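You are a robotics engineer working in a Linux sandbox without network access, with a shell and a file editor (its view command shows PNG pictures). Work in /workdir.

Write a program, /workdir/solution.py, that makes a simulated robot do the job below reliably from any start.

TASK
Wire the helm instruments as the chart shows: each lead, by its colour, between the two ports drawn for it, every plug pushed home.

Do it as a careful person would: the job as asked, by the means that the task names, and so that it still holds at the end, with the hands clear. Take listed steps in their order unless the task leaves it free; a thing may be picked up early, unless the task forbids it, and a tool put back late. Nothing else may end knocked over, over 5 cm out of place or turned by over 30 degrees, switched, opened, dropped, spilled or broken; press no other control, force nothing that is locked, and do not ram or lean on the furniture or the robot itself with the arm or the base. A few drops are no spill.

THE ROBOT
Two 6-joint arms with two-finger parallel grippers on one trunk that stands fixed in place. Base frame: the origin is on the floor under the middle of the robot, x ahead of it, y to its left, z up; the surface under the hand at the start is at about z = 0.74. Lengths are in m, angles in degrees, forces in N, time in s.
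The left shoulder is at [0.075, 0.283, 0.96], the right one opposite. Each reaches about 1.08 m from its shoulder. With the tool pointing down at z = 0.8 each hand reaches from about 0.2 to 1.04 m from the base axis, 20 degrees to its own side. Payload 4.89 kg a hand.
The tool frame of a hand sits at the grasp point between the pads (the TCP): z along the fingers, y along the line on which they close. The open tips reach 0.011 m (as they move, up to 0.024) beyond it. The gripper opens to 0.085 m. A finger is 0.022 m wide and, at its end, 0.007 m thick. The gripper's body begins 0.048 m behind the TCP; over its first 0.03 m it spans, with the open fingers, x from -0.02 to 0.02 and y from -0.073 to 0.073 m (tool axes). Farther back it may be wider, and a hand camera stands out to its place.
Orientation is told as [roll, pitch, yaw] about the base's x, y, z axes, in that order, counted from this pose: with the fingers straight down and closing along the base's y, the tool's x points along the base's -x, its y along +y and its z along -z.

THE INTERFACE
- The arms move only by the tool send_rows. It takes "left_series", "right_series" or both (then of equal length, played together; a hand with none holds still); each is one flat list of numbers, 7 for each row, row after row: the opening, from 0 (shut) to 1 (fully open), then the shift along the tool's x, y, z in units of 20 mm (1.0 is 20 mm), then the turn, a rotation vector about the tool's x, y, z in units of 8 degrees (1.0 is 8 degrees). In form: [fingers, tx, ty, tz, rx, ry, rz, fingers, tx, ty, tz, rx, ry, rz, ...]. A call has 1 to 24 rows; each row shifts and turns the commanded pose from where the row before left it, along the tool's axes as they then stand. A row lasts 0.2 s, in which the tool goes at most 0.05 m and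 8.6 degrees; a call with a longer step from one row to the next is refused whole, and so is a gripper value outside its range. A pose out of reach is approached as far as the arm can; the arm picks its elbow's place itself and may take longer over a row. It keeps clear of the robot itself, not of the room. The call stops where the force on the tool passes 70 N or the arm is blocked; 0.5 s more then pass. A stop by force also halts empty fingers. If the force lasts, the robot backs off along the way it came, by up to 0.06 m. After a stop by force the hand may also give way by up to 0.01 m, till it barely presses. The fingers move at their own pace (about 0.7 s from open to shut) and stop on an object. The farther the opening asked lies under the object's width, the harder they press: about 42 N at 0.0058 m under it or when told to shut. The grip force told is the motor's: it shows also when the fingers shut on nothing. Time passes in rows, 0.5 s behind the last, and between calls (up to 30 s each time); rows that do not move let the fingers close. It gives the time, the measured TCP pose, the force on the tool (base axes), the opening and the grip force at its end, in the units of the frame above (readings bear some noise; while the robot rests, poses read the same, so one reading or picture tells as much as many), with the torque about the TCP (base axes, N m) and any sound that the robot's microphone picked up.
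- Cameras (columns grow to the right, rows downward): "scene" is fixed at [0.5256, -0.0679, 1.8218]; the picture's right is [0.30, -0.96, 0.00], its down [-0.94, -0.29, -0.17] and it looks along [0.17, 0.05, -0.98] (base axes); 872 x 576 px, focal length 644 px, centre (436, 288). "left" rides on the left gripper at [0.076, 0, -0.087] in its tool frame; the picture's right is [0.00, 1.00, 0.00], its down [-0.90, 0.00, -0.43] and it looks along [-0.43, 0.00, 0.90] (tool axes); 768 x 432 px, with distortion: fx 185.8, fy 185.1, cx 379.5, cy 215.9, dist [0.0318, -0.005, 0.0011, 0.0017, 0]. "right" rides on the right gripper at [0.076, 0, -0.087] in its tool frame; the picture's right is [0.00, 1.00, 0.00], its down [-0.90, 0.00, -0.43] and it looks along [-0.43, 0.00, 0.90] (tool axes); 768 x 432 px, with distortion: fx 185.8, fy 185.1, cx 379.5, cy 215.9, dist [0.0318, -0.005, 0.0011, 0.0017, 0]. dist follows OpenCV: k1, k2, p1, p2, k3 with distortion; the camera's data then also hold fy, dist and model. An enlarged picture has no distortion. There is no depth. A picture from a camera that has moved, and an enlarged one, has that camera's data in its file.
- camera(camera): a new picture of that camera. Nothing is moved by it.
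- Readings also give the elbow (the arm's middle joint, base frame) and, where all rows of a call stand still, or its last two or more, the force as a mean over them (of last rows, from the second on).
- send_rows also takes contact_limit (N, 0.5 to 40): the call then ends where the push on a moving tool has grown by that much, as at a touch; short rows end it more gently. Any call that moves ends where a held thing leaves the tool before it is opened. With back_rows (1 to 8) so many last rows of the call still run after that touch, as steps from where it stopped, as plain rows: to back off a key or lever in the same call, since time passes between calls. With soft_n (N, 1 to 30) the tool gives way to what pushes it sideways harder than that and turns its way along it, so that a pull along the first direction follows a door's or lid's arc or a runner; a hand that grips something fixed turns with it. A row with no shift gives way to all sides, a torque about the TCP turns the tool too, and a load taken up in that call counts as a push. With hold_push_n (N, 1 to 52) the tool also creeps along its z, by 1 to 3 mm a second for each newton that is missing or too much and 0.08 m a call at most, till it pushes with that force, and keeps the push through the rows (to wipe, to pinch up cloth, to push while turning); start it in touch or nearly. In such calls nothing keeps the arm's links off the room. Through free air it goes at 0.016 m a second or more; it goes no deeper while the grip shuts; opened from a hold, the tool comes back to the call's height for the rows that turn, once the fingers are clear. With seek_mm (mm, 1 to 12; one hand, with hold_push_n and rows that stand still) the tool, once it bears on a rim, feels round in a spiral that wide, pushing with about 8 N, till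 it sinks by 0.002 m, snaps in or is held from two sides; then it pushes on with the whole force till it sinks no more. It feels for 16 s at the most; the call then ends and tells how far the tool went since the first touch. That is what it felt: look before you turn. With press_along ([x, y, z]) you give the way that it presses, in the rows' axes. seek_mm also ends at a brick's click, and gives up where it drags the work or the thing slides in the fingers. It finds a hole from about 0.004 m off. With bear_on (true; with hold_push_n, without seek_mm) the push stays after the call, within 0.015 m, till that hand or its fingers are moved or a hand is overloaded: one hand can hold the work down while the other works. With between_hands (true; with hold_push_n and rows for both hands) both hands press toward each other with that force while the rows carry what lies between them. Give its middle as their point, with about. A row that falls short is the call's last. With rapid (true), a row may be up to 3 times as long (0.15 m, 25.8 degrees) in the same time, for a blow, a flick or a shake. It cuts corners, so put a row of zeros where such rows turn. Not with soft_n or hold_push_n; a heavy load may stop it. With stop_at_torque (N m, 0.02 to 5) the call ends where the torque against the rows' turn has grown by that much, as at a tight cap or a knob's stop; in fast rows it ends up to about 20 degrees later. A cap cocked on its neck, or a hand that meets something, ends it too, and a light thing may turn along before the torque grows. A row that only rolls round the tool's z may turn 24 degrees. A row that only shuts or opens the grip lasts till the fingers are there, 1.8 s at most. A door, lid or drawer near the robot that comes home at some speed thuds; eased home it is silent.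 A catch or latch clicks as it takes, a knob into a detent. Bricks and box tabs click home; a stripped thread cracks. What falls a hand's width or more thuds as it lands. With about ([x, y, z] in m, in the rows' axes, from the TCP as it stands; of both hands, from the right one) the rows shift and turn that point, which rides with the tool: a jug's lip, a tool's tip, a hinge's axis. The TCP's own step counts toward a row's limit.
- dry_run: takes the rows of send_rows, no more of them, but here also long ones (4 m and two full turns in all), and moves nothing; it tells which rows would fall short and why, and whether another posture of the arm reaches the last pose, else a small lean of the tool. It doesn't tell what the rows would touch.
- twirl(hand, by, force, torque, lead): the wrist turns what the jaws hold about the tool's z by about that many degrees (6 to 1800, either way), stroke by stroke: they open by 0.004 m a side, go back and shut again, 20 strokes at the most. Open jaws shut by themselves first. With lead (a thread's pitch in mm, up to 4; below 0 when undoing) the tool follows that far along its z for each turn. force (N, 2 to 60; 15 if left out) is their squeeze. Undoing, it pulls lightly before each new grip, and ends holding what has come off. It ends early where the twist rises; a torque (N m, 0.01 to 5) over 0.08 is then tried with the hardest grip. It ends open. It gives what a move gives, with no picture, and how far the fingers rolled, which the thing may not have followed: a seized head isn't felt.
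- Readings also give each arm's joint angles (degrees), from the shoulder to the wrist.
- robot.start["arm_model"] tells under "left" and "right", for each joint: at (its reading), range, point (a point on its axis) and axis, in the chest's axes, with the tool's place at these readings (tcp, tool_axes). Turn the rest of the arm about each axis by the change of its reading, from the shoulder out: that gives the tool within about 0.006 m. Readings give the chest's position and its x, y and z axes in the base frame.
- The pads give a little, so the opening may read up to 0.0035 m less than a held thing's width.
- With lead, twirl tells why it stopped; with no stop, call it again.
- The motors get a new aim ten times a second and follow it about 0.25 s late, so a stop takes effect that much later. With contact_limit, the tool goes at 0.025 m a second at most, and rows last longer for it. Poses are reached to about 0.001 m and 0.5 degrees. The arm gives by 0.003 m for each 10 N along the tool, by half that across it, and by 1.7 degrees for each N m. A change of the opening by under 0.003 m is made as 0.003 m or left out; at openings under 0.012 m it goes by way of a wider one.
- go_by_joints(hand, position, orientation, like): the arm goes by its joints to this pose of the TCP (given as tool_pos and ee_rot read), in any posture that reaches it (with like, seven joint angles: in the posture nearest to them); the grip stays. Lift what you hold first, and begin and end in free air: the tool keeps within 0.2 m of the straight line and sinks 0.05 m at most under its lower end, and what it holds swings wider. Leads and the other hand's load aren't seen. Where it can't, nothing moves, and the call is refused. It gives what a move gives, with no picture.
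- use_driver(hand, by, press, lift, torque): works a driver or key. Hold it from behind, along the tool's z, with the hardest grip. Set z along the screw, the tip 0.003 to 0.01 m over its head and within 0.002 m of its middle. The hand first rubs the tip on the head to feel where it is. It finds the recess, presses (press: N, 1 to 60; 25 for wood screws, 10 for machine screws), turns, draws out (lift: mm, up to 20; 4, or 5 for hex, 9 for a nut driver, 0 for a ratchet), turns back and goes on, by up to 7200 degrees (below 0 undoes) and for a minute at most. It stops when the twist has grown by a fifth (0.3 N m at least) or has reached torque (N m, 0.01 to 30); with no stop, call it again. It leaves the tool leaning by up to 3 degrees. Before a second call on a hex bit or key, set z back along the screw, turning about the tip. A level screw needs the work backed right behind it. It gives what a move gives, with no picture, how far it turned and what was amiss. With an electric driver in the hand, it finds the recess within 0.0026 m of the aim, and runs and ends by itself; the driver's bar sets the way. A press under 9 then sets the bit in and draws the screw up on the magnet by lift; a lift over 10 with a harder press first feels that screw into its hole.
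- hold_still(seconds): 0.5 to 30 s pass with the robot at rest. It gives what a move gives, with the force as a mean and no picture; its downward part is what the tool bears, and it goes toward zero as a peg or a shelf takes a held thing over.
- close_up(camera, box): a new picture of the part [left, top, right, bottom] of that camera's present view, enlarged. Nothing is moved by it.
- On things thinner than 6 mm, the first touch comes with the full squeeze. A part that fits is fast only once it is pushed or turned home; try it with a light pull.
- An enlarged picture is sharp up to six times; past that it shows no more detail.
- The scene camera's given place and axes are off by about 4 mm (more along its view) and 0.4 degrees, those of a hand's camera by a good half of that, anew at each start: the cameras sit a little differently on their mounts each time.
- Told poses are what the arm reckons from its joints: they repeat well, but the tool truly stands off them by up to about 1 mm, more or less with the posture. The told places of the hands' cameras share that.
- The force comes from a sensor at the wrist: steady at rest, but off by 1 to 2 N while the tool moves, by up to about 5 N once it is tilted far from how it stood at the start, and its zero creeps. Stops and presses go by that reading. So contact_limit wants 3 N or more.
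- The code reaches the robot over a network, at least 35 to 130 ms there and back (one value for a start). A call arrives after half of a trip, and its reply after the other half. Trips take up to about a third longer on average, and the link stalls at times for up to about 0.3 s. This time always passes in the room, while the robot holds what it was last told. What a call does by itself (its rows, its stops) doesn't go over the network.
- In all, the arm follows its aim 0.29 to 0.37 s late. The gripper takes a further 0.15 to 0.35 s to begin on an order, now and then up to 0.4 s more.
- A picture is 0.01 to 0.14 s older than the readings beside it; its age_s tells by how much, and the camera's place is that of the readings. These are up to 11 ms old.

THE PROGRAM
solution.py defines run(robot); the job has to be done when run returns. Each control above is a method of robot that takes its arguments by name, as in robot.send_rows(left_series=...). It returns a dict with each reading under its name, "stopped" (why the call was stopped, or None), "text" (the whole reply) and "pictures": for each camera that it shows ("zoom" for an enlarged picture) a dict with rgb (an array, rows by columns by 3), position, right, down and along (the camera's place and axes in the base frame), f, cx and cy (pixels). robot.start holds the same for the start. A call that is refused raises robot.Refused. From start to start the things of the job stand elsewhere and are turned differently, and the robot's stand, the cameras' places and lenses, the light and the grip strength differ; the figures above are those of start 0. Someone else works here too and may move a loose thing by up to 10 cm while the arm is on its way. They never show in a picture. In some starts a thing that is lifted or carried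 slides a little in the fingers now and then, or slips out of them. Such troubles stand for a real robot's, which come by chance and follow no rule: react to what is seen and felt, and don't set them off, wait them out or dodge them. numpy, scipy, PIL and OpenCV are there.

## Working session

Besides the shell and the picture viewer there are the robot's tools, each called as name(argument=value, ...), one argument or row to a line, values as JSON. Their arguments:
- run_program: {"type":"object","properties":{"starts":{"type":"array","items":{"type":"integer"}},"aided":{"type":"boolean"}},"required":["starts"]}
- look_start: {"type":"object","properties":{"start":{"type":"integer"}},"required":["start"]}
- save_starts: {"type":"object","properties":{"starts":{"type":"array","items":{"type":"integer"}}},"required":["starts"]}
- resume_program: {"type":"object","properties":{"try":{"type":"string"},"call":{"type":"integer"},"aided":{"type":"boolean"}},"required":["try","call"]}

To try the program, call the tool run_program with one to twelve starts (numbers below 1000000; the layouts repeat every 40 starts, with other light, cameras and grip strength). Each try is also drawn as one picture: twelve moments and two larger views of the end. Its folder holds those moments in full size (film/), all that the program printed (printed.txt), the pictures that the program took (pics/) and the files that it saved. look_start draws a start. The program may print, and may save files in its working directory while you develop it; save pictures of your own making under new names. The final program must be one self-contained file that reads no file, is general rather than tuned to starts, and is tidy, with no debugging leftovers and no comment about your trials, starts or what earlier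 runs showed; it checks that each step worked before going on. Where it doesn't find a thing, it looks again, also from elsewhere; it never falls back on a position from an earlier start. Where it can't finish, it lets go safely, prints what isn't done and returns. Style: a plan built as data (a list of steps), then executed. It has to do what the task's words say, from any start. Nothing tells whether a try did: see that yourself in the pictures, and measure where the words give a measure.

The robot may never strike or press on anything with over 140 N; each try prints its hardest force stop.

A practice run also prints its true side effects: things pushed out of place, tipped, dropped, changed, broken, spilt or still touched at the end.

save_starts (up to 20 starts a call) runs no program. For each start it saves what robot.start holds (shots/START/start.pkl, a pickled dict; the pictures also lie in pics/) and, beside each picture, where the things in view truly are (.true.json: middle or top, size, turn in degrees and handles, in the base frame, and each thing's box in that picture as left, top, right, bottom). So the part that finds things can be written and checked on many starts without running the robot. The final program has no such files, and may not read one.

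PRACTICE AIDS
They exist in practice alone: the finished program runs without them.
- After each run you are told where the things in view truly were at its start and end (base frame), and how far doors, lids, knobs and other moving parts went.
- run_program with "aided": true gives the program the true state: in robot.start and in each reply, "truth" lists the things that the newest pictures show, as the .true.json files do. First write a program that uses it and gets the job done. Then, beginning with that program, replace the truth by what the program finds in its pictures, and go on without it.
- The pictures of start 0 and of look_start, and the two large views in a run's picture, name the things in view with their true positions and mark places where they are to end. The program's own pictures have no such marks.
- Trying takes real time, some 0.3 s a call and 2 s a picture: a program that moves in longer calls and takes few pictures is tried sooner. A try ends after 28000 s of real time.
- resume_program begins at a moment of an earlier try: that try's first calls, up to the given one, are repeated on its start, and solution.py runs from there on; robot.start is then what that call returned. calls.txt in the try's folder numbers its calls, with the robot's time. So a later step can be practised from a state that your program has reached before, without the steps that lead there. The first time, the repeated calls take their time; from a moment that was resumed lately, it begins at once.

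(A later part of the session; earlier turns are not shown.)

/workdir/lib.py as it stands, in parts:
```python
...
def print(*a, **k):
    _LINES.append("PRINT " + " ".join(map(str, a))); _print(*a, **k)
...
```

View /workdir/tmp/a.png

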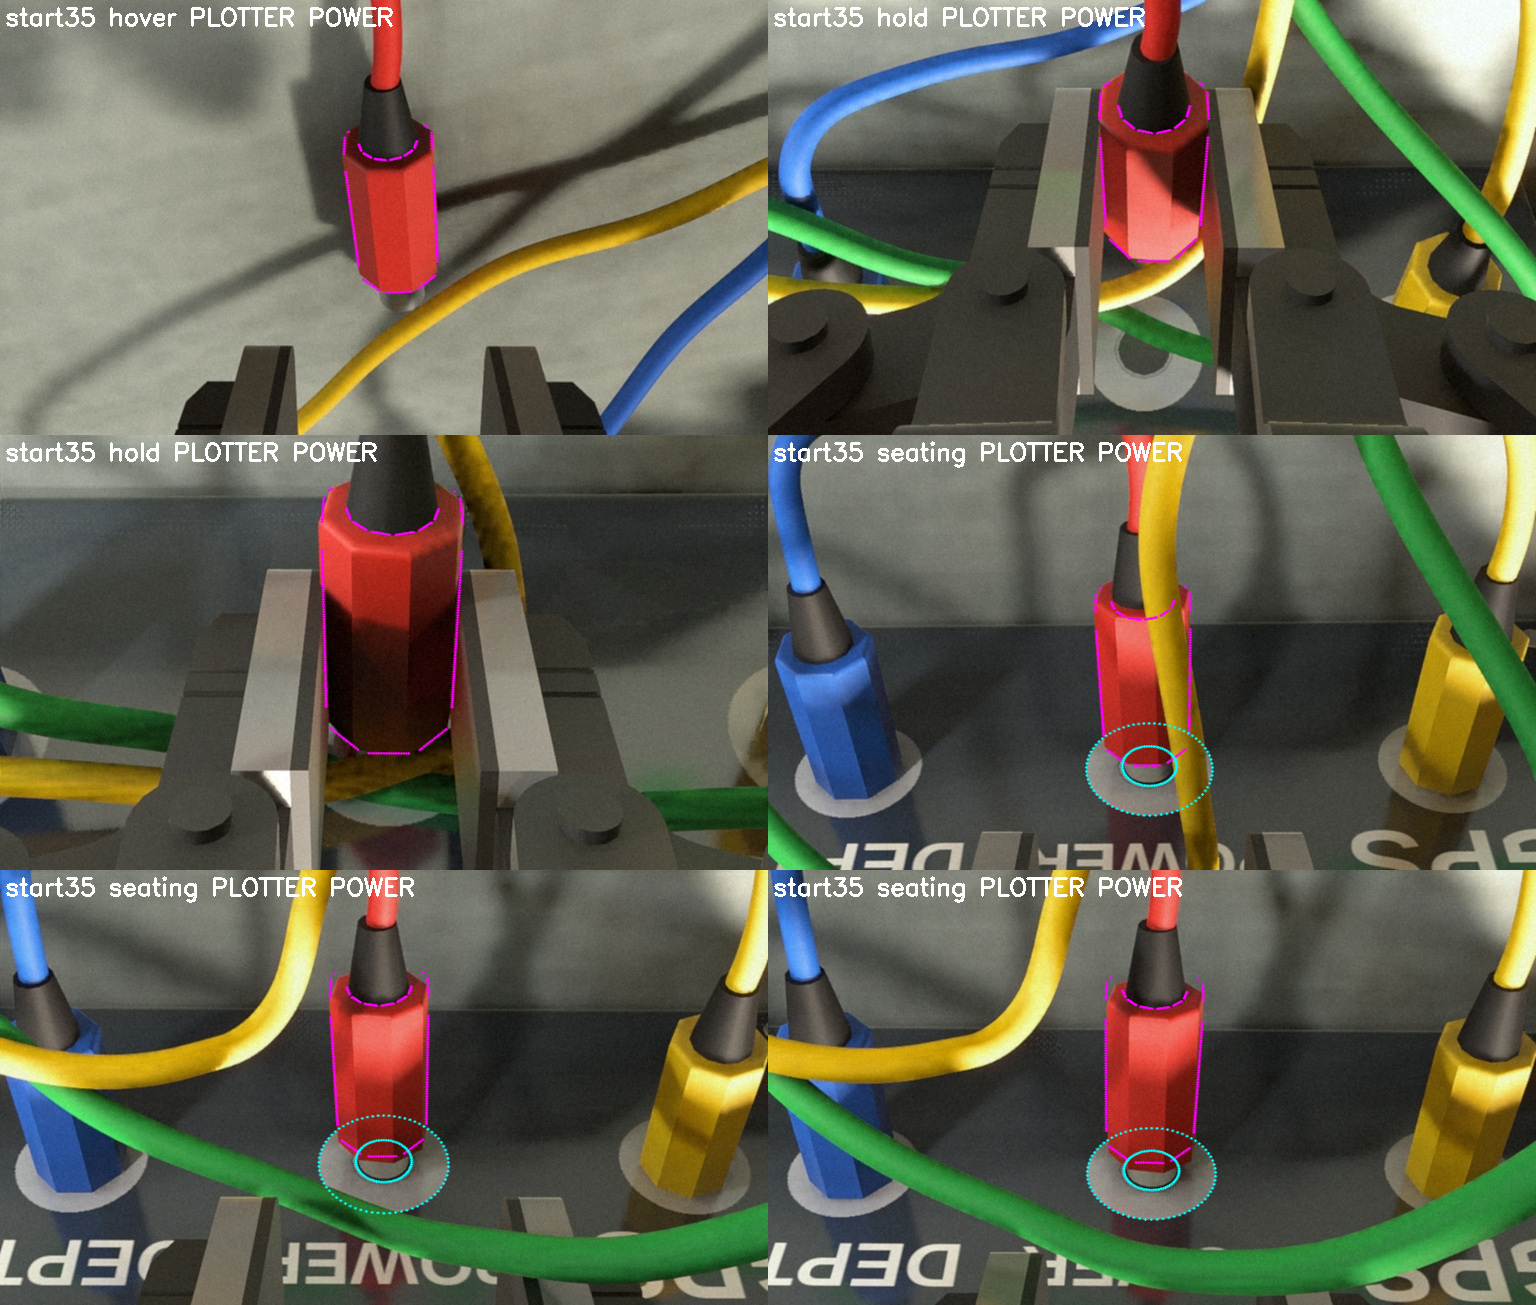

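```bash
cd /workdir && cat > pushes.py <<'E'
import glob,re,sys
lim=float(sys.argv[1])
for f in sorted(sum([glob.glob(f'runs/{p}*/trace.txt') for p in sys.argv[2:]],[])):
    L=open(f).read().split('\n'); cur=None
    for l in L:
        p=l.split()
        if l.startswith('STEP'): step=' '.join(p[3:]); info=[]; ps=[]
        if l.startswith('hold'): info.append('hold '+' '.join(p[i].strip('[],') for i in (1,3,5,7)))
        if l.startswith(('entered','felt')): info.append(p[0][:4]+' '+' '.join(p[i].strip('[],') for i in (1,3,4,6)))
        if l.startswith('push'): ps.append((p[1],-float(p[2][1:-1]),p[-1]=='True'))
        if l.startswith('seating') and ps:
            if max(x[1] for x in ps)>lim or (lim<0 and any(i.startswith('felt') for i in info)) and False or float(p[-3])>0.5:
                print(f[5:-10],step,'|',' | '.join(info),'|',' '.join(f"{a}:{b:.0f}{'*'*c}" for a,b,c in ps),'| stand',p[-3])
            ps=[]
E
python3 pushes.py 30 012 011 | grep -v "start35 PLOTTER POWER [2-9]" | cut -c1-330; python3 stats.py 012 | grep -v "ent z \|stand " | cut -c1-200
```

```text
012_start29 SUPPLY 12 V 1 | hold 0.3 -0.1 -3.1 0.716 | ente 2.8 -0.0 -0.4 0.3 | felt 6.7 0.7 1.2 2.7 | 6.9:17 7.1:19 7.8:24 8.2:28 10.8:29 13.9:26 14.3:32 16.1:30 18.6:29 20.8:29* | stand -0.5
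012_start35 PLOTTER POWER 1 | hold 0.0 0.1 0.4 0.652 | ente 4.5 0.3 -0.8 0.5 | hold -8.3 -1.7 -11.4 0.68 | 4.5:4 4.7:12 5.0:17 6.9:15 8.0:19 8.8:21 9.5:24 10.3:26 11.6:31 12.3:34 13.7:35 14.4:38 15.1:42 15.5:46 21.1:36 | stand 8.0
012_start37 SOUNDER DEPTH 0 | hold 0.4 0.2 -1.3 0.771 | ente 0.6 0.1 -0.0 0.5 | felt 10.7 2.6 0.6 2.0 | hold -0.5 0.2 -4.0 0.608 | 10.9:8 11.7:9 11.8:15 11.7:22 11.9:27 12.3:33 12.5:36 19.0:23 | stand 0.4
012_start9 PLOTTER DEPTH 1 | hold 1.0 -0.2 -1.6 0.772 | ente 4.2 -0.3 -0.7 -0.1 | felt 9.2 -0.3 -2.7 2.1 | 9.5:10 9.6:17 9.6:21 10.2:24 12.7:22 14.6:25 15.0:30* | stand 1.5
012_start9 PLOTTER DEPTH 2 |  | 9.9:5 9.9:11 9.7:16 9.8:19 10.9:23 12.3:26 13.2:26 16.2:24 17.4:24 17.6:29 18.7:32 18.8:40 18.9:42 26.7:27 | stand 0.4
012_start17 maxpush 24 grip 35 snaps 8 other heard set() [('PLOTTER DATA', [2.7, -0.4, -1.0]), ('PLOTTER GPS', [-0.6, 2.6, 5.3]), ('PLOTTER POWER', [-0.3, 3.1, 8.5])]
012_start21 maxpush 24 grip 37 snaps 8 other heard set() []
012_start29 maxpush 32 grip 42 snaps 8 other heard {'thud'} []
012_start35 maxpush 50 grip 40 snaps 7 other heard set() [('PLOTTER POWER', [-8.3, -1.6, -11.4]), ('PLOTTER POWER', [-2.2, -0.5, -5.3])]
012_start37 maxpush 36 grip 35 snaps 8 other heard set() [('SOUNDER DEPTH', [-0.5, 0.2, -4.0]), ('PLOTTER POWER', [3.5, 0.0, 9.3])]
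012_start9 maxpush 42 grip 40 snaps 8 other heard set() [('PLOTTER GPS', [2.2, 0.2, 4.1])]
board n                  n 179 min    5.00 p5    7.00 med   10.00 p95   11.00 max   11.00
cal share                n  12 min    0.80 p5    0.81 med    0.88 p95    0.95 max    0.96
check ring               n  48 min    0.97 p5    0.97 med    0.99 p95    0.99 max    0.99
check share              n  48 min    0.31 p5    0.84 med    0.93 p95    0.97 max    0.97
check standing           n  48 min   -8.40 p5   -0.23 med    0.50 p95    0.80 max    1.00
connect ring             n  62 min    0.69 p5    0.81 med    0.98 p95    0.99 max    0.99
connect share            n  62 min    0.07 p5    0.61 med    0.92 p95    0.96 max    0.97
connect standing         n  62 min   -0.70 p5   -0.40 med   -0.10 p95   10.58 max   19.00
end depth                n  62 min   10.00 p5   11.41 med   12.70 p95   20.71 max   26.70
end force                n  62 min   15.30 p5   16.91 med   22.10 p95   49.59 max   50.20
ent depth                n  49 min   -2.80 p5    0.80 med    6.70 p95    8.06 max    8.30
ent y                    n  49 min   -0.52 p5   -0.30 med    0.04 p95    0.53 max    0.99
hold pitch               n  51 min  -11.37 p5   -3.58 med   -1.02 p95    4.70 max    9.31
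hold share               n  51 min    0.53 p5    0.61 med    0.70 p95    0.82 max    0.88
hold x                   n  51 min   -8.27 p5   -0.65 med    0.38 p95    2.19 max    3.52
hold z                   n  51 min   -1.65 p5   -0.47 med    0.02 p95    2.71 max    3.10
hover off                n  95 min    0.69 p5    1.01 med    4.16 p95   32.28 max   49.63
hover share              n  95 min    0.07 p5    0.28 med    0.96 p95    0.97 max    0.98
ring share               n  52 min    0.58 p5    0.88 med    0.93 p95    0.97 max    0.98
touch                    n  76 min   -3.60 p5   -2.35 med   -0.25 p95    0.62 max    1.50
```

```bash
cd /workdir && ls && wc -l src/*.py && cat build.py && cat src/a_head.py src/a_const.py src/b_geo.py
```

```text
base.py
build.py
calib.py
calib2.py
calib3.py
dbg.py
ev_held.py
geo.py
lib.py
mont.py
pics
pushes.py
rings0.py
runs
shots
solution.py
src
start0
stats.py
t1.py
tmp
   41 src/a_const.py
   16 src/a_head.py
  101 src/b_geo.py
  170 src/c_fit.py
  149 src/d_find.py
  128 src/e_hand.py
  417 src/f_job.py
   42 src/g_main.py
   50 src/y_faults.py
   27 src/z_dev.py
 1141 total
import sys
parts='a_head a_const b_geo c_fit d_find e_hand f_job g_main'.split()
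s=''.join(open(f'src/{p}.py').read() for p in parts)
dev=s+open('src/z_dev.py').read()
clean=''.join(l for l in s.splitlines(True) if not l.rstrip().endswith('#dev'))
open('lib.py','w').write(dev)
out=clean if 'final' in sys.argv else dev
if 'faults' in sys.argv:
    out+=f'\nFAULTS={sys.argv[2].split(",")}\n'+open('src/y_faults.py').read()
open('solution.py','w').write(out)
"""Wire the helm instruments: four coloured leads, each between the two ports that the chart gives.

The hand cameras find the instrument board by its row of ports, and the plugs by their colour. For each plug one hand
picks it up, sights it on its port and pushes it home, while the other hand holds the loose board down.
"""
from dataclasses import dataclass, replace
from functools import partial
from itertools import product
from typing import Callable

import cv2
import numpy as np
from scipy import ndimage
from scipy.optimize import least_squares, minimize
from scipy.spatial.transform import Rotation

# The chart: each lead's colour and the two ports drawn for it.
CHART = {
    "green": ("RADIO DATA", "PLOTTER DATA"),
    "blue": ("SOUNDER DEPTH", "PLOTTER DEPTH"),
    "yellow": ("AERIAL GPS", "PLOTTER GPS"),
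    "red": ("SUPPLY 12 V", "PLOTTER POWER"),
}

# The board's frame: origin on the row of ports, x into the instruments, y to the left, z up. Lengths in m.
PORTS = {
    "SUPPLY 12 V": 0.3441, "SUPPLY 24 V": 0.2936, "RADIO SPEAKER": 0.2077, "RADIO DATA": 0.1418,
    "PLOTTER GPS": 0.0508, "PLOTTER POWER": -0.0025, "PLOTTER DEPTH": -0.057, "PLOTTER DATA": -0.111,
    "SOUNDER PROBE": -0.1973, "SOUNDER DEPTH": -0.2533, "AERIAL GPS": -0.343,
}
MAT_LEVEL, TOP_LEVEL = -0.045, 0.065
MAT_DEPTH, MAT_HALF = 0.245, 0.37
PORTS_OVER_TABLE = 0.057
RING_RADIUS, HOLE_RADIUS, HOLE_PROUD = 0.0115, 0.00495, 0.00045

# A plug's frame: origin in the middle of its eight-sided body, x toward the pin.
BODY_RADIUS, BODY_HALF, PIN_LENGTH, BOOT_LENGTH = 0.008, 0.0147, 0.011, 0.012

# The robot.
TABLE_HEIGHT = 0.74
FULL_OPENING = 0.085
PAD_WIDTH, PAD_THICKNESS, PAD_CORNER = 0.0216, 0.007, (0.0103, 0.0088)
OPEN_TIP, SHUT_TIP = 0.0106, 0.0238
ARM_STIFFNESS = 3300.0
MOST_STRETCH = 0.80

# The way of working.
TILT = 20.0
PICK_OPENING = 0.027
ENTRY_DEPTH, HOME_GAP = 0.0045, 0.0014
TRAVEL_HEIGHT = 0.945
STEADYING_FORCE, MOST_PUSH = 35.0, 48.0
ATTEMPTS = 8
# Where the hands look from, in the board's frame: both hands' x, the left hand's y, the right hand's y.
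LOOKOUTS = [(-0.24, 0.2, -0.2), (-0.18, 0.32, -0.04), (-0.18, 0.04, -0.32), (-0.32, 0.3, -0.3)]


# ---------------------------------------------------------------- geometry

UP = np.array([0.0, 0.0, 1.0])
FINGERS_DOWN = np.diag([-1.0, 1.0, -1.0])


def frame(position=(0, 0, 0), rotation=None):
    pose = np.eye(4)
    pose[:3, 3] = position
    if rotation is not None:
        pose[:3, :3] = rotation
    return pose


def turned(roll=0.0, pitch=0.0, yaw=0.0):
    return Rotation.from_euler("xyz", [roll, pitch, yaw], degrees=True).as_matrix()


def nudge(six):
    """The pose for a shift (m) and a rotation vector (degrees)."""
    return frame(six[:3], Rotation.from_rotvec(six[3:], degrees=True).as_matrix())


def tool_pose(position, tilt=0.0, yaw=0.0):
    """Fingers down, their tips leaning forward by `tilt`, the whole turned about the vertical by `yaw`."""
    return frame(position, turned(pitch=-tilt, yaw=yaw) @ FINGERS_DOWN)


def shifted(pose, by):
    return frame(by) @ pose


def apply(pose, points):
    return np.asarray(points, float) @ pose[:3, :3].T + pose[:3, 3]


def inverse(pose):
    return np.linalg.inv(pose)


def heading(pose):
    return float(np.degrees(np.arctan2(pose[1, 0], pose[0, 0])))


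def tool_yaw(pose):
    return wrapped(heading(pose) + 180.0)


def unrolled(pose):
    """The same place and x axis, with the y axis level."""
    return frame(pose[:3, 3], turned(pitch=-np.degrees(np.arcsin(pose[2, 0])), yaw=heading(pose)))


def wrapped(angle):
    return (angle + 180.0) % 360.0 - 180.0


def distance(one, other):
    return float(np.linalg.norm(one[:3, 3] - other[:3, 3]))


@dataclass
class View:
    """A picture with its camera's pose (axes: right, down, along) and lens."""
    rgb: np.ndarray
    pose: np.ndarray
    focal: np.ndarray
    centre: np.ndarray
    dist: np.ndarray

    @classmethod
    def of(cls, picture, pose=None):
        if pose is None:
            axes = np.array([picture["right"], picture["down"], picture["along"]], float).T
            pose = frame(picture["position"], Rotation.from_matrix(axes).as_matrix())
        dist = picture.get("dist")
        return cls(np.asarray(picture["rgb"]), pose, np.array([picture["f"], picture.get("fy", picture["f"])], float),
                   np.array([picture["cx"], picture["cy"]], float),
                   np.zeros(5) if dist is None else np.asarray(dist, float))

    def project(self, points):
        local = apply(inverse(self.pose), points)
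        depth = np.maximum(local[..., 2], 1e-6)
        x, y = local[..., 0] / depth, local[..., 1] / depth
        k1, k2, p1, p2, k3 = self.dist
        r2 = np.minimum(x * x + y * y, 7.0)
        k = 1 + r2 * (k1 + r2 * (k2 + r2 * k3))
        x, y = np.clip(x, -9, 9), np.clip(y, -9, 9)
        bent = [x * k + 2 * p1 * x * y + p2 * (r2 + 2 * x * x), y * k + p1 * (r2 + 2 * y * y) + 2 * p2 * x * y]
        return np.stack(bent, -1) * self.focal + self.centre

    def holds(self, pixels, margin=0):
        size = np.array(self.rgb.shape[1::-1])
        return ((pixels >= margin) & (pixels <= size - 1 - margin)).all(-1)


def sample(image, pixels, border=cv2.BORDER_REPLICATE):
    """The image's values at a two-dimensional array of pixel places."""
    return cv2.remap(image, pixels.astype(np.float32), None, cv2.INTER_LINEAR, borderMode=border)
```

```bash
cd /workdir && cat src/c_fit.py src/d_find.py
```

```text
# ---------------------------------------------------------------- fitting outlines to pictures

def brightness(view):
    grey = view.rgb.astype(np.float32).mean(2)
    return grey / (np.percentile(grey, 90) + 10)


def colour_parts(rgb, colour):
    """The channels in which a lead of this colour is bright, and those in which it is dark."""
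    r, g, b = np.moveaxis(rgb.astype(np.float32), -1, 0)
    return {"red": (r, np.maximum(g, b)), "green": (g, np.maximum(r, b)), "blue": (b, np.maximum(r, g)),
            "yellow": (np.minimum(r, 1.25 * g), b + np.maximum(0, 2 * r - 2.6 * g))}[colour]


def tint(rgb, colour):
    """How purely each pixel shows a lead's colour, in light or shade: about 0 for grey, over 0.4 on the lead."""
    high, low = colour_parts(rgb, colour)
    return (high - low) / (np.maximum(high, low) + 20)


def colour_image(view, colour):
    """A lead's colour for finding edges: its tint, and its strength against the strongest nearby."""
    high, low = colour_parts(view.rgb, colour)
    strongest = ndimage.uniform_filter(ndimage.maximum_filter(high - low, 25), 25).clip(0)
    return 0.8 * tint(view.rgb, colour) + 0.5 * (high - low) / (strongest + 25)


def edge_samples(view, pose, edges, inside, spacing):
    """Points along a model's edges, and in the picture the normals that point away from `inside`."""
    points, normals = [], []
    for start, end in edges:
        a, b, middle = view.project(apply(pose, [start, end, inside]))
        count = int(np.linalg.norm(b - a) / spacing)
        if count:
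            normal = np.array([b[1] - a[1], a[0] - b[0]]) / np.linalg.norm(b - a)
            share = 0.1 + 0.8 * (np.arange(count)[:, None] + 0.5) / count
            points += list(start + share * (np.subtract(end, start)))
            normals += [normal * np.sign(normal @ (a - middle))] * count
    return np.reshape(points, (-1, 3)), np.reshape(normals, (-1, 2))


def finger_outline(mount, view, pose):
    """The open pads' edges, dark against the table, in the frame of the hand's camera; normals point inward."""
    points, normals, half = [], [], PAD_WIDTH / 2
    for side in (-1, 1):
        inner, outer = side * FULL_OPENING / 2, side * (FULL_OPENING / 2 + PAD_THICKNESS)
        edges = [[[PAD_CORNER[0], outer, PAD_CORNER[1]], [PAD_CORNER[0], inner + side * 0.001, PAD_CORNER[1]]],
                 [[half - 0.004, inner, OPEN_TIP], [0.004 - half, inner, OPEN_TIP]],
                 [[-half, inner, OPEN_TIP - 0.005], [-half, inner, OPEN_TIP - 0.03]]]
        p, n = edge_samples(view, pose, apply(inverse(mount), edges), apply(inverse(mount), [0, outer, -0.01]), 3)
        points.append(p)
        normals.append(-n)
    return np.vstack(points), np.vstack(normals)


def circle(x, radius, count, phase=0.0):
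    """Points round the x axis."""
    angle = 2 * np.pi * (np.arange(count) + phase) / count
    return np.column_stack([np.full(count, x), radius * np.cos(angle), radius * np.sin(angle)])


def ring_outline(view, pose):
    """Both edges of the bright ring round a port; normals point away from the ring."""
    points, normals = [], []
    for x, radius, sign in ((0.0, RING_RADIUS, 1), (-HOLE_PROUD, HOLE_RADIUS, -1)):
        rim = circle(x, radius, 72)
        pixels = view.project(apply(pose, rim))
        along = np.roll(pixels, -1, 0) - np.roll(pixels, 1, 0)
        normal = np.column_stack([along[:, 1], -along[:, 0]]) / np.linalg.norm(along, axis=1)[:, None]
        outward = np.sign(np.sum(normal * (pixels - pixels.mean(0)), 1))[:, None]
        points.append(rim)
        normals.append(sign * outward * normal)
    return np.vstack(points), np.vstack(normals)


PLUG_CORNERS = np.vstack([circle(x, BODY_RADIUS, 8, 0.5) for x in (-BODY_HALF, BODY_HALF)])
BOOT_BASE = circle(-0.0151, 0.005, 12)
BOOT_CORNERS = np.vstack([circle(-BODY_HALF, 0.0068, 12), circle(-BODY_HALF - BOOT_LENGTH - 0.01, 0.0035, 12)])


def unhidden(view, pose, corners, points, normals):
    """The part of an outline that does not lie behind the convex body with these corners."""
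    body = cv2.convexHull(view.project(apply(pose, corners)).astype(np.float32))
    clear = [cv2.pointPolygonTest(body, tuple(map(float, p)), False) < 0 for p in view.project(apply(pose, points))]
    return points[clear], normals[clear]


def plug_outline(view, pose):
    """A plug's coloured body: its silhouette, and its edge against the dark boot. Normals point out of the colour."""
    hull = cv2.convexHull(view.project(apply(pose, PLUG_CORNERS)).astype(np.float32), returnPoints=False)[:, 0]
    edges = zip(PLUG_CORNERS[hull], PLUG_CORNERS[np.roll(hull, 1)])
    points, normals = unhidden(view, pose, BOOT_CORNERS, *edge_samples(view, pose, edges, np.zeros(3), 3))
    eye = apply(inverse(pose), view.pose[:3, 3]) - BOOT_BASE.mean(0)
    edges = [(a, b) for a, b in zip(BOOT_BASE, np.roll(BOOT_BASE, 1, 0)) if eye[0] < -0.02 and (a + b)[1:] @ eye[1:] > 0]
    rim, outward = edge_samples(view, pose, edges, BOOT_BASE.mean(0), 2)
    return np.vstack([points, rim]), np.vstack([normals, -outward])


def filled_ring_outline(view, pose):
    """What shows of a port's ring beside the plug that is in it."""
    return unhidden(view, pose, PLUG_CORNERS * [1, 1.1, 1.1] - [BODY_HALF, 0, 0], *ring_outline(view, pose))


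def falls(gradient, pixels, normals):
    """How steeply the image falls along each normal; pixels has one row of places for each normal."""
    slope = sample(gradient, pixels, cv2.BORDER_CONSTANT)
    return -np.sum(slope * normals[:, None], -1)


def best_overlay(view, gradient, points, normals, search):
    """The shift across the view, of up to `search`, that lays these outline points best on the picture's edges."""
    pixel_size = apply(inverse(view.pose), points.mean(0))[2] / view.focal[0]
    span = np.arange(-int(search / pixel_size / 2), int(search / pixel_size / 2) + 1) * 2.0
    shifts, pixels = np.stack(np.meshgrid(span, span), -1).reshape(-1, 2), view.project(points)
    support = np.concatenate([np.tanh(40 * falls(gradient, pixels[:, None] + part, normals)).mean(0)
                              for part in np.array_split(shifts, len(shifts) // 4000 + 1)])
    return view.pose[:3, :2] @ shifts[support.argmax()] * pixel_size


def follow_edges(view, gradient, outline, pose, six, spread, reach):
    """Improve `six`, the model's offset from `pose`, by the edges within `reach` pixels of its outline."""
    points, normals = outline(view, pose @ nudge(six))
    pixels, steps = view.project(apply(pose @ nudge(six), points)), np.arange(-reach, reach + 0.01, 0.25)
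    slopes = falls(gradient, pixels[:, None] + steps[:, None] * normals[:, None], normals)
    best = slopes.argmax(1)
    weight = np.clip(slopes.max(1) / 0.02, 0, 1) * (best > 0) * (best < len(steps) - 1)
    found, soft = pixels + steps[best][:, None] * normals, reach / 4

    def misses(value):
        return np.sum((view.project(apply(pose @ nudge(value), points)) - found) * normals, 1)

    def residuals(scaled):
        miss = misses(six + scaled * spread)
        return np.r_[weight * soft * np.sign(miss) * np.sqrt(np.log1p((miss / soft) ** 2)), 2 * (six / spread + scaled)]

    better = six + spread * least_squares(residuals, np.zeros(6), max_nfev=25).x
    return better, float(np.mean(np.exp(-(misses(better) / 2) ** 2) * (weight > 0.4)))


def fit_outline(view, image, outline, guesses, spread, search):
    """Move a model from each guessed pose until its outline lies where the image falls along the outline's normals.

    spread: how far the six coordinates may be off (m, degrees, model axes); search: the same across the view (m).
    Returns the best pose and the share of its outline that was found in the picture."""
    coarse, fine = (np.dstack([ndimage.gaussian_filter(image, blur, order=order) for order in ((0, 1), (1, 0))])
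                    for blur in (3.0, 1.3))
    fits = []
    for pose in guesses:
        six = np.zeros(6)
        for reaches in ((10, 6), (8, 5, 4, 3)):
            points, normals = outline(view, pose @ nudge(six))
            six[:3] += pose[:3, :3].T @ best_overlay(view, coarse, apply(pose @ nudge(six), points), normals, search)
            for reach in reaches:
                six, share = follow_edges(view, fine, outline, pose, six, np.array(spread), reach)
        fits.append((pose @ nudge(six), share))
    return max(fits, key=lambda fit: fit[1])


def fit_plug(view, colour, pose, spread, search, pitches=(0,)):
    """Fit a plug that may have rolled about its axis. spread: along x, y, z, then in pitch and yaw."""
    guesses = [pose @ frame(rotation=turned(roll, pitch)) for pitch in pitches for roll in (0, -11, 11, 22)]
    spread = [*spread[:3], 8, *spread[3:]]
    plug, share = fit_outline(view, colour_image(view, colour), plug_outline, guesses, spread, search)
    return unrolled(plug), share


def fit_port(view, outline, pose, search):
    return fit_outline(view, brightness(view), outline, [pose], [0.004, 0.004, 0.004, 0.01, 0.3, 0.3], search)


# ---------------------------------------------------------------- finding the board and the plugs

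RING_SAMPLES = np.vstack([circle(0.0, radius, count) for radius, count in
                          ((0.0015, 6), (0.007, 10), (0.0095, 12), (0.0138, 14))])
RING_PATTERN = np.r_[np.zeros(6), np.ones(22), np.zeros(14)] - 22 / 42
SEATED_SAMPLES = np.array([[-5, 0, 0], [-14, 0, 0], [-23, 0, 0], [-14, -15, 0], [-14, 15, 0], [0, 0, 15]]) / 1000
PORT_PLACES = np.array([[0.0, y, 0.0] for y in PORTS.values()])


def port_match(view, colour):
    """A function that tells, from 0 to 1, how much each of a two-dimensional array of places looks like a port.

    The port is empty if colour is None; else it holds a plug of that colour."""
    image = brightness(view) if colour is None else tint(view.rgb, colour)

    def match(centres):
        pixels = view.project(centres[..., None, :] + (RING_SAMPLES if colour is None else SEATED_SAMPLES))
        values = sample(image, pixels.reshape(len(centres), -1, 2)).reshape(pixels.shape[:-1])
        if colour is None:
            values = values - values.mean(-1, keepdims=True)
            score = values @ RING_PATTERN / np.linalg.norm(RING_PATTERN) / np.sqrt(np.sum(values ** 2, -1) + 0.04)
        else:
            score = 0.7 * np.tanh(4 * (values[..., :3].min(-1) - values[..., 3:].max(-1).clip(0)))
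        return np.clip(score, 0, 1) * view.holds(pixels).all(-1)

    return match


def locate_board(views, wired):
    """The board's pose from its row of ports, and how well each port shows. wired: the colour in each filled port."""
    kinds = [wired.get(port) for port in PORTS]
    matchers = {kind: [port_match(view, kind) for view in views] for kind in set(kinds)}

    def matches(kind, centres):
        return np.max([match(centres) for match in matchers[kind]], 0)

    def placed(value):
        return frame(value[:3] / 1000, turned(yaw=value[3] / 6))

    def port_scores(value):
        centres = apply(placed(value), PORT_PLACES)[None]
        by_kind = {kind: matches(kind, centres)[0] for kind in matchers}
        return np.array([by_kind[kind][index] for index, kind in enumerate(kinds)])

    step, middle = 0.003, np.array([0.8, 0.0, TABLE_HEIGHT + PORTS_OVER_TABLE])
    inner, rim_x, rim_y = int(0.25 / step), int(0.18 / step), int(0.36 / step)
    xs, ys = np.arange(-inner - rim_x, inner + rim_x + 1), np.arange(-inner - rim_y, inner + rim_y + 1)
    grid = middle + step * np.stack(np.broadcast_arrays(xs[:, None], ys, 0), -1)
    maps = {kind: ndimage.maximum_filter(np.vstack([matches(kind, part) for part in np.array_split(grid, 12)]), 2) ** 2
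            for kind in matchers}
    best, start = -1.0, None
    for yaw in np.arange(-30, 30.1, 0.5):
        offsets = np.rint(PORT_PLACES @ turned(yaw=yaw).T / step).astype(int)[:, :2] + [rim_x, rim_y]
        total = sum(maps[kind][i:i + 2 * inner + 1, j:j + 2 * inner + 1] for kind, (i, j) in zip(kinds, offsets))
        if total.max() > best:
            i, j = np.unravel_index(total.argmax(), total.shape)
            best, start = total.max(), np.r_[1000 * (middle + step * np.array([i - inner, j - inner, 0])), 6 * yaw]
    simplex = start + np.vstack([np.zeros(4), 2 * np.eye(4)])
    fit = minimize(lambda value: -np.sum(port_scores(value) ** 2), start, method="Nelder-Mead",
                   options={"initial_simplex": simplex, "xatol": 0.1, "fatol": 1e-3})
    return placed(fit.x), port_scores(fit.x)


@dataclass
class Map:
    """A picture laid flat on a level plane in front of the instruments, with its colours balanced on the mat."""
    board: np.ndarray
    places: np.ndarray
    rgb: np.ndarray
    seen: np.ndarray
    STEP = 0.0015

    @classmethod
    def of(cls, view, board, level):
        xs, ys = np.arange(-0.42, 0.0, cls.STEP), np.arange(-0.52, 0.52, cls.STEP)
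        places = np.stack(np.broadcast_arrays(xs[:, None], ys, level), -1)
        pixels = view.project(apply(board, places))
        rgb, seen = sample(view.rgb, pixels).astype(np.float32), view.holds(pixels)
        mat = rgb[seen & (places[..., 0] > -MAT_DEPTH) & (np.abs(places[..., 1]) < MAT_HALF)]
        if len(mat) > 2000:
            white = np.median(mat[mat.sum(1) >= np.median(mat.sum(1))], 0) + 1
            rgb *= np.clip(white.mean() / white, 0.75, 1.33)
        return cls(board, places, rgb * seen[..., None], seen)

    def values(self, image, places):
        """The image's values at a two-dimensional array of places (board x, y)."""
        return sample(image, (places - self.places[0, 0, :2])[..., ::-1] / self.STEP, cv2.BORDER_CONSTANT)


def distinct(found, apart):
    """Finds, as (score, pose), from the best down and without those that lie near a better one."""
    kept = []
    for score, pose in sorted(found, key=lambda item: -item[0]):
        if all(distance(pose, other) > apart for _, other in kept):
            kept.append((score, pose))
    return kept


def find_plugs(view, board, colour):
    """The plugs of a colour that lie in this picture, as (score, pose), the most convincing first."""
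    level = MAT_LEVEL + BODY_RADIUS
    flat = Map.of(view, board, level)
    shade = tint(flat.rgb, colour)
    light = flat.rgb.max(2)
    core = ndimage.gaussian_filter(cv2.erode(shade, cv2.getStructuringElement(cv2.MORPH_ELLIPSE, (7, 7))), 2.5)
    peaks = np.argwhere((core == ndimage.maximum_filter(core, 15)) & (core > 0.2))
    peaks = sorted(peaks, key=lambda peak: -core[tuple(peak)])[:30]
    angles = np.radians(np.arange(0, 360, 6))
    offsets = np.stack(np.meshgrid(*[np.arange(-0.009, 0.0091, 0.0015)] * 2), -1).reshape(-1, 2)
    along = np.repeat(np.column_stack([np.cos(angles), np.sin(angles)]), len(offsets), 0)
    across, offsets = along[:, ::-1] * [-1, 1], np.tile(offsets, (len(angles), 1))
    found = []
    for peak in peaks:
        middles = flat.places[tuple(peak)][:2] + offsets

        def at(image, xs, ys):
            x, y = np.array([(x, y) for x in xs for y in ys]).T / 1000
            return flat.values(image, middles[:, None] + x[:, None] * along[:, None] + y[:, None] * across[:, None])

        inside = at(shade, (-12, -6, 0, 6, 12), (-4.5, 0, 4.5))
        body = (inside.mean(1) + np.sort(inside, 1)[:, :4].mean(1)) / 2
        beside = np.maximum(at(shade, (-10, 0, 10), (-15,)).mean(1), at(shade, (-10, 0, 10), (15,)).mean(1))
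        ends = np.maximum(at(shade, (-24, -21), (0,)).min(1), at(shade, (22, 26), (0,)).min(1))
        cord = at(shade, (-32,), (-2, 0, 2)).max(1) - at(shade, (32,), (-2, 0, 2)).max(1)
        boot = 1 - at(light, (-24, -21), (0,)).min(1) / (at(light, (-6, 6), (0,)).mean(1) + 10)
        score = body - 0.5 * beside.clip(0) - 0.5 * ends.clip(0) + 0.3 * cord + 0.3 * boot.clip(0)
        k = int(np.argmax(np.where(body > 0.25, score, -1)))
        yaw = np.degrees(np.arctan2(along[k, 1], along[k, 0]))
        off_mat = middles[k, 0] < -MAT_DEPTH or abs(middles[k, 1]) > MAT_HALF
        if body[k] > 0.25 and middles[k, 0] < -0.022:
            found.append((float(score[k]) - 0.12 * off_mat, board @ frame([*middles[k], level], turned(yaw=yaw))))
    return [(score, pose) for score, pose in distinct(found, 0.02) if score > 0.38]


def bare_spots(view, board, wish, room):
    """Places on the mat (board frame), first those that are near `wish` and have up to `room` free of cords."""
    flat = Map.of(view, board, MAT_LEVEL)
    x, y = flat.places[..., 0], flat.places[..., 1]
    smooth = ndimage.gaussian_filter(flat.rgb, (1, 1, 0))
    light = smooth.max(2)
    on_mat = (x > -MAT_DEPTH) & (np.abs(y) < MAT_HALF) & flat.seen
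    usual = np.median(light[on_mat]) if on_mat.any() else np.inf
    bare = on_mat & (light - smooth.min(2) < 0.28 * (light + 10)) & (light > 0.4 * usual)
    worth = np.minimum(ndimage.distance_transform_edt(bare) * Map.STEP, room) - 0.04 * np.hypot(x - wish[0], y - wish[1])
    choice = (x > 0.02 - MAT_DEPTH) & (x < -0.09) & (np.abs(y) < MAT_HALF - 0.02)
    choice[1::2] = choice[:, 1::2] = False
    return flat.places[choice][np.argsort(-worth[choice])]
```

```bash
cd /workdir && cat src/e_hand.py src/g_main.py src/y_faults.py src/z_dev.py
```

```text
# ---------------------------------------------------------------- the hands

class Trouble(Exception):
    """Something did not go as it should; the step is to be tried afresh."""


class Hand:
    """One arm with its gripper and camera. Both hands share one dict of the latest readings."""

    def __init__(self, robot, name, readings):
        self.robot, self.name, self.readings = robot, name, readings
        self.side = 1 if name == "left" else -1
        self.opening = FULL_OPENING
        self.lens = View.of(robot.start["pictures"][name])
        self.mount = inverse(self.pose) @ self.lens.pose

    @property
    def pose(self):
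        return frame(self.readings[self.name + "_tool_pos"], turned(*self.readings[self.name + "_ee_rot"]) @ FINGERS_DOWN)

    @property
    def force(self):
        return np.array(self.readings[self.name + "_ft_force"], float)

    @property
    def gap(self):
        return self.readings[self.name + "_finger_gap"]

    def heard_snap(self):
        return any(line.startswith("heard") and ("snap" in line or "click" in line)
                   for line in self.readings["text"].splitlines())

    def stretch(self, pose):
        """How far this pose of the tool pulls the upper arm and forearm apart (m); they span 0.817 at the most."""
        wrist = pose[:3, 3] - 0.242 * pose[:3, 2] - [0.06, self.side * 0.42, 0.96]
        bearing = np.arctan2(wrist[1], wrist[0]) + self.side * np.arcsin(min(1.0, 0.134 / np.hypot(*wrist[:2])))
        normal = np.array([-np.sin(bearing), np.cos(bearing), 0.0])
        link = np.cross(pose[:3, 2], normal)
        end = wrist - 0.1 * link / np.linalg.norm(link)
        return float(np.linalg.norm(end - normal * (end @ normal)))

    def first_in_reach(self, poses):
        for pose in poses:
            if self.stretch(pose) < MOST_STRETCH:
                return pose
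        raise Trouble(f"there is no fitting place within the {self.name} hand's reach")

    def row(self, change=np.eye(4)):
        turn = Rotation.from_matrix(change[:3, :3]).as_rotvec(degrees=True)
        return [self.opening / FULL_OPENING, *(change[:3, 3] / 0.02), *(turn / 8)]

    def rows_to(self, target, step):
        """Rows along the straight line to a pose, turning by way of the straight-ahead yaw."""
        ends = np.array([np.r_[pose[:3, 3], Rotation.from_matrix(pose[:3, :3] @ FINGERS_DOWN).as_euler("xyz", True)]
                         for pose in (self.pose, target)])
        change = ends[1] - ends[0]
        count = int(max(np.linalg.norm(change[:3]) / step, np.linalg.norm(change[3:]) / 7.5)) + 1
        poses = [frame(way[:3], turned(*way[3:]) @ FINGERS_DOWN) for way in np.linspace(*ends, count + 1)]
        return [self.row(inverse(before) @ after) for before, after in zip(poses, poses[1:])]

    def move(self, target, step=0.04, settle=0, **options):
        """Go to a pose in rows of `step`, then stand for `settle` rows. Returns why it stopped early, or None."""
        return play({self: self.rows_to(target, step) + [self.row()] * settle}, **options)

    def shift(self, by, step=0.04, **options):
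        return self.move(shifted(self.pose, by), step, **options)

    def arrive(self, target, step=0.04, settle=0, **options):
        """Go to a pose through free air, and make sure that the hand got there."""
        stopped = self.move(target, step, settle, **options)
        if stopped or distance(self.pose, target) > 0.008:
            raise Trouble(f"the {self.name} hand did not get where it was sent ({stopped})")

    def grip(self, opening):
        self.opening = opening
        play({self: [self.row()]})

    def look(self):
        return View.of(self.robot.camera(camera=self.name)["pictures"][self.name], self.pose @ self.mount)

    def zoom(self, points, margin):
        """An enlarged picture that holds these points, with a margin in pixels of the plain picture."""
        camera = self.pose @ self.mount
        pixels = replace(self.lens, pose=camera).project(np.array(points))
        low, high, whole = pixels.min(0) - margin, pixels.max(0) + margin, np.array(self.lens.rgb.shape[1::-1])
        size = whole * np.clip(np.max((high - low) / whole), 1 / 6, 1)
        corner = np.clip((low + high - size) / 2, 0, whole - size)
        box = [int(round(value)) for value in (*corner, *(corner + size))]
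        return View.of(self.robot.close_up(camera=self.name, box=box)["pictures"]["zoom"], camera)

    def calibrate(self):
        """Find where the camera really sits, from how it sees the open fingers."""
        outline, camera = partial(finger_outline, self.mount), self.pose @ self.mount
        corners = [[x, y, z] for x, z in ((0.011, OPEN_TIP), (-0.011, -0.02)) for y in (-0.046, 0.046)]
        view = self.zoom(apply(self.pose, corners), 14)
        guesses = [camera @ frame([0, 0, farther]) for farther in (0, -0.004, 0.004)]
        seen, share = fit_outline(view, brightness(view), outline, guesses, [0.005] * 3 + [0.2] * 3, 0.012)
        note("calibrate", self.name, inverse(seen) @ camera, share, view=view)  #dev
        if share < 0.6:
            raise Trouble(f"the {self.name} camera does not show the fingers well")
        self.mount = self.mount @ inverse(seen) @ camera


def play(series, **options):
    """Send rows to one hand or both. Returns why they stopped early, or None."""
    count = max(map(len, series.values()))
    series = {hand: rows + [hand.row()] * (count - len(rows)) for hand, rows in series.items()}
    hand = next(iter(series))
    for first in range(0, count, 24):
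        lists = {each.name + "_series": [float(value) for row in rows[first:first + 24] for value in row]
                 for each, rows in series.items()}
        reply = hand.robot.send_rows(**lists, **options)
        hand.readings.update(reply)
        note_reply(series, options, reply)  #dev
        if reply["stopped"]:
            return reply["stopped"]
    return None


def move_together(targets):
    """Take both hands to their poses through free air, and open them wide."""
    for hand in targets:
        hand.opening = FULL_OPENING
    stopped = play({hand: hand.rows_to(target, 0.04) + [hand.row()] for hand, target in targets.items()})
    if stopped:
        raise Trouble(f"the hands were stopped on their way ({stopped})")


# ---------------------------------------------------------------- the plan

@dataclass(frozen=True)
class Step:
    action: Callable
    arguments: tuple = ()


def make_plan():
    """Each lead goes first to its port nearer the board's middle, which leaves slack for its other end."""
    ends = [(colour, name) for colour, names in CHART.items() for name in sorted(names, key=lambda each: abs(PORTS[each]))]
    return [Step(Job.calibrate),
            *(Step(Job.connect, end) for end in ends),
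            *(Step(Job.check, end) for end in sorted(ends, key=lambda end: PORTS[end[1]])),
            Step(Job.rest)]


def works(robot, action):
    try:
        action()
    except (Trouble, robot.Refused) as trouble:
        print(f"Trouble: {trouble}.")
        return False
    return True


def carry_out(robot, job, step):
    """Try a step until it works or the attempts are used up. Either way the hands end empty and off the board."""
    for attempt in range(ATTEMPTS):
        note("STEP", step.action.__name__, *step.arguments, attempt)  #dev
        done = works(robot, partial(step.action, job, attempt, *step.arguments))
        works(robot, job.withdraw)
        if done:
            return


def run(robot):
    job = Job(robot)
    for step in make_plan():
        carry_out(robot, job, step)
    missing = [f"{colour} in {name}" for colour, names in CHART.items() for name in names if name not in job.home]
    print("Not done: " + ", ".join(missing) if missing else "All leads are wired.")


# fault injection, for trying the recovery paths
_FAULT = {"n": 0, "done": set()}
_connect, _carry, _push, _sight, _choose, _steady = Job.connect, Job.carry, Job.push, Job.sight, Job.choose_grasp, Job.steady
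def _kind(job):
    return FAULTS[(_FAULT["n"] + _FAULT["seed"]) % len(FAULTS)]
def _once(job, kind):
    if _kind(job) == kind and _FAULT["n"] not in _FAULT["done"]:
        _FAULT["done"].add(_FAULT["n"]); print("FAULT", kind, list(PORTS)[_FAULT["n"]]); return True
def connect(self, attempt, colour, name):
    _FAULT.setdefault("seed", int(self.hands[0].lens.rgb.sum()) % 9973)
    _FAULT.setdefault("rng", np.random.default_rng(_FAULT["seed"]))
    _FAULT["n"] = list(PORTS).index(name); _FAULT["carries"] = 0
    _connect(self, attempt, colour, name)
def carry(self, target):
    _FAULT["carries"] += 1
    if _FAULT["carries"] == 2 and _once(self, "drop"):
        h = self.holder; u = _FAULT["rng"].uniform(0.2, 1.0)
        rows = h.rows_to(target, 0.005); play({h: rows[:max(1, int(u * len(rows)))]}, contact_limit=12)
        h.grip(0.022); h.grip(0.0)
    if _FAULT["carries"] == 3 and _once(self, "late drop"):
        _carry(self, target); h = self.holder; h.grip(0.022); h.grip(0.0)
    _carry(self, target)
def push(self, port, free):
    if _once(self, "short"):
        while self.depth(port) < 0.007: self.holder.shift(0.002 * port[:3, 0], 0.001)
        self.holder.shift(-0.002 * port[:3, 0], 0.001)
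        return False
    return _push(self, port, free)
def sight(self, colour, port):
    port = _sight(self, colour, port)
    if _once(self, "miss"):
        a = _FAULT["rng"].uniform(0, 6.28); d = [0, 0.0028 * np.cos(a), 0.0028 * np.sin(a)]; print(np.round(d, 4))
        port = port @ frame(d)
    return port
def choose_grasp(self, plug, name):
    if _once(self, "crowded"): self.crowded = True
    return _choose(self, plug, name)
Job.connect, Job.carry, Job.push, Job.sight, Job.choose_grasp = connect, carry, push, sight, choose_grasp
_plug = Job.choose_plug
def choose_plug(self, views, colour, name):
    plug = _plug(self, views, colour, name)
    a, r = _FAULT["rng"].uniform(0, 6.28), _FAULT["rng"].uniform(0.03, 0.1); d = np.array([r * np.cos(a), r * np.sin(a), 0])
    if _once(self, "board"):
        print(d.round(3)); self.board = shifted(self.board, d); return shifted(plug, d)
    if _once(self, "plug"):
        print(d.round(3)); return shifted(plug, d)
    return plug
Job.choose_plug = choose_plug


import pickle as _pickle
_LOG, _LINES = [], []
def _fmt(a):
    if isinstance(a, np.ndarray) and a.shape == (4, 4):
        return str(np.r_[a[:3, 3] * 1000, Rotation.from_matrix(a[:3, :3]).as_rotvec(degrees=True)].round(1).tolist())
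    if isinstance(a, np.ndarray): return str(a.round(3).tolist())
    if isinstance(a, float): return str(round(a, 3))
    return str(a)
def note(tag, *args, **keep):
    _LINES.append(tag + " " + " ".join(map(_fmt, args)))
    _LOG.append((tag, args, {k: (v.__dict__ if isinstance(v, View) else [w.__dict__ for w in v] if k == "views" else v) for k, v in keep.items()}))
def note_reply(series, options, o):
    extra = [l for l in o["text"].split("\n") if not l.startswith(("left", "right", "time", "chest", "stopped"))]
    for hand, rows in series.items():
        h = hand.name
        _LINES.append(f"    t{o['time_s']} {h[0]} n{len(rows)} {options or ''} {o[h+'_tool_pos']} {o[h+'_ee_rot']} F{o[h+'_ft_force']} g{o[h+'_finger_gap']} {o[h+'_grip_force']} {(o['stopped'] or '')[:150]} {extra or ''}")
_run, _print = run, print
def print(*a, **k):
    _LINES.append("PRINT " + " ".join(map(str, a))); _print(*a, **k)
def run(robot):
    try:
        _run(robot)
    finally:
        open("trace.txt", "w").write("\n".join(_LINES) + "\n")
        _pickle.dump(_LOG, open("log.pkl", "wb"))
```

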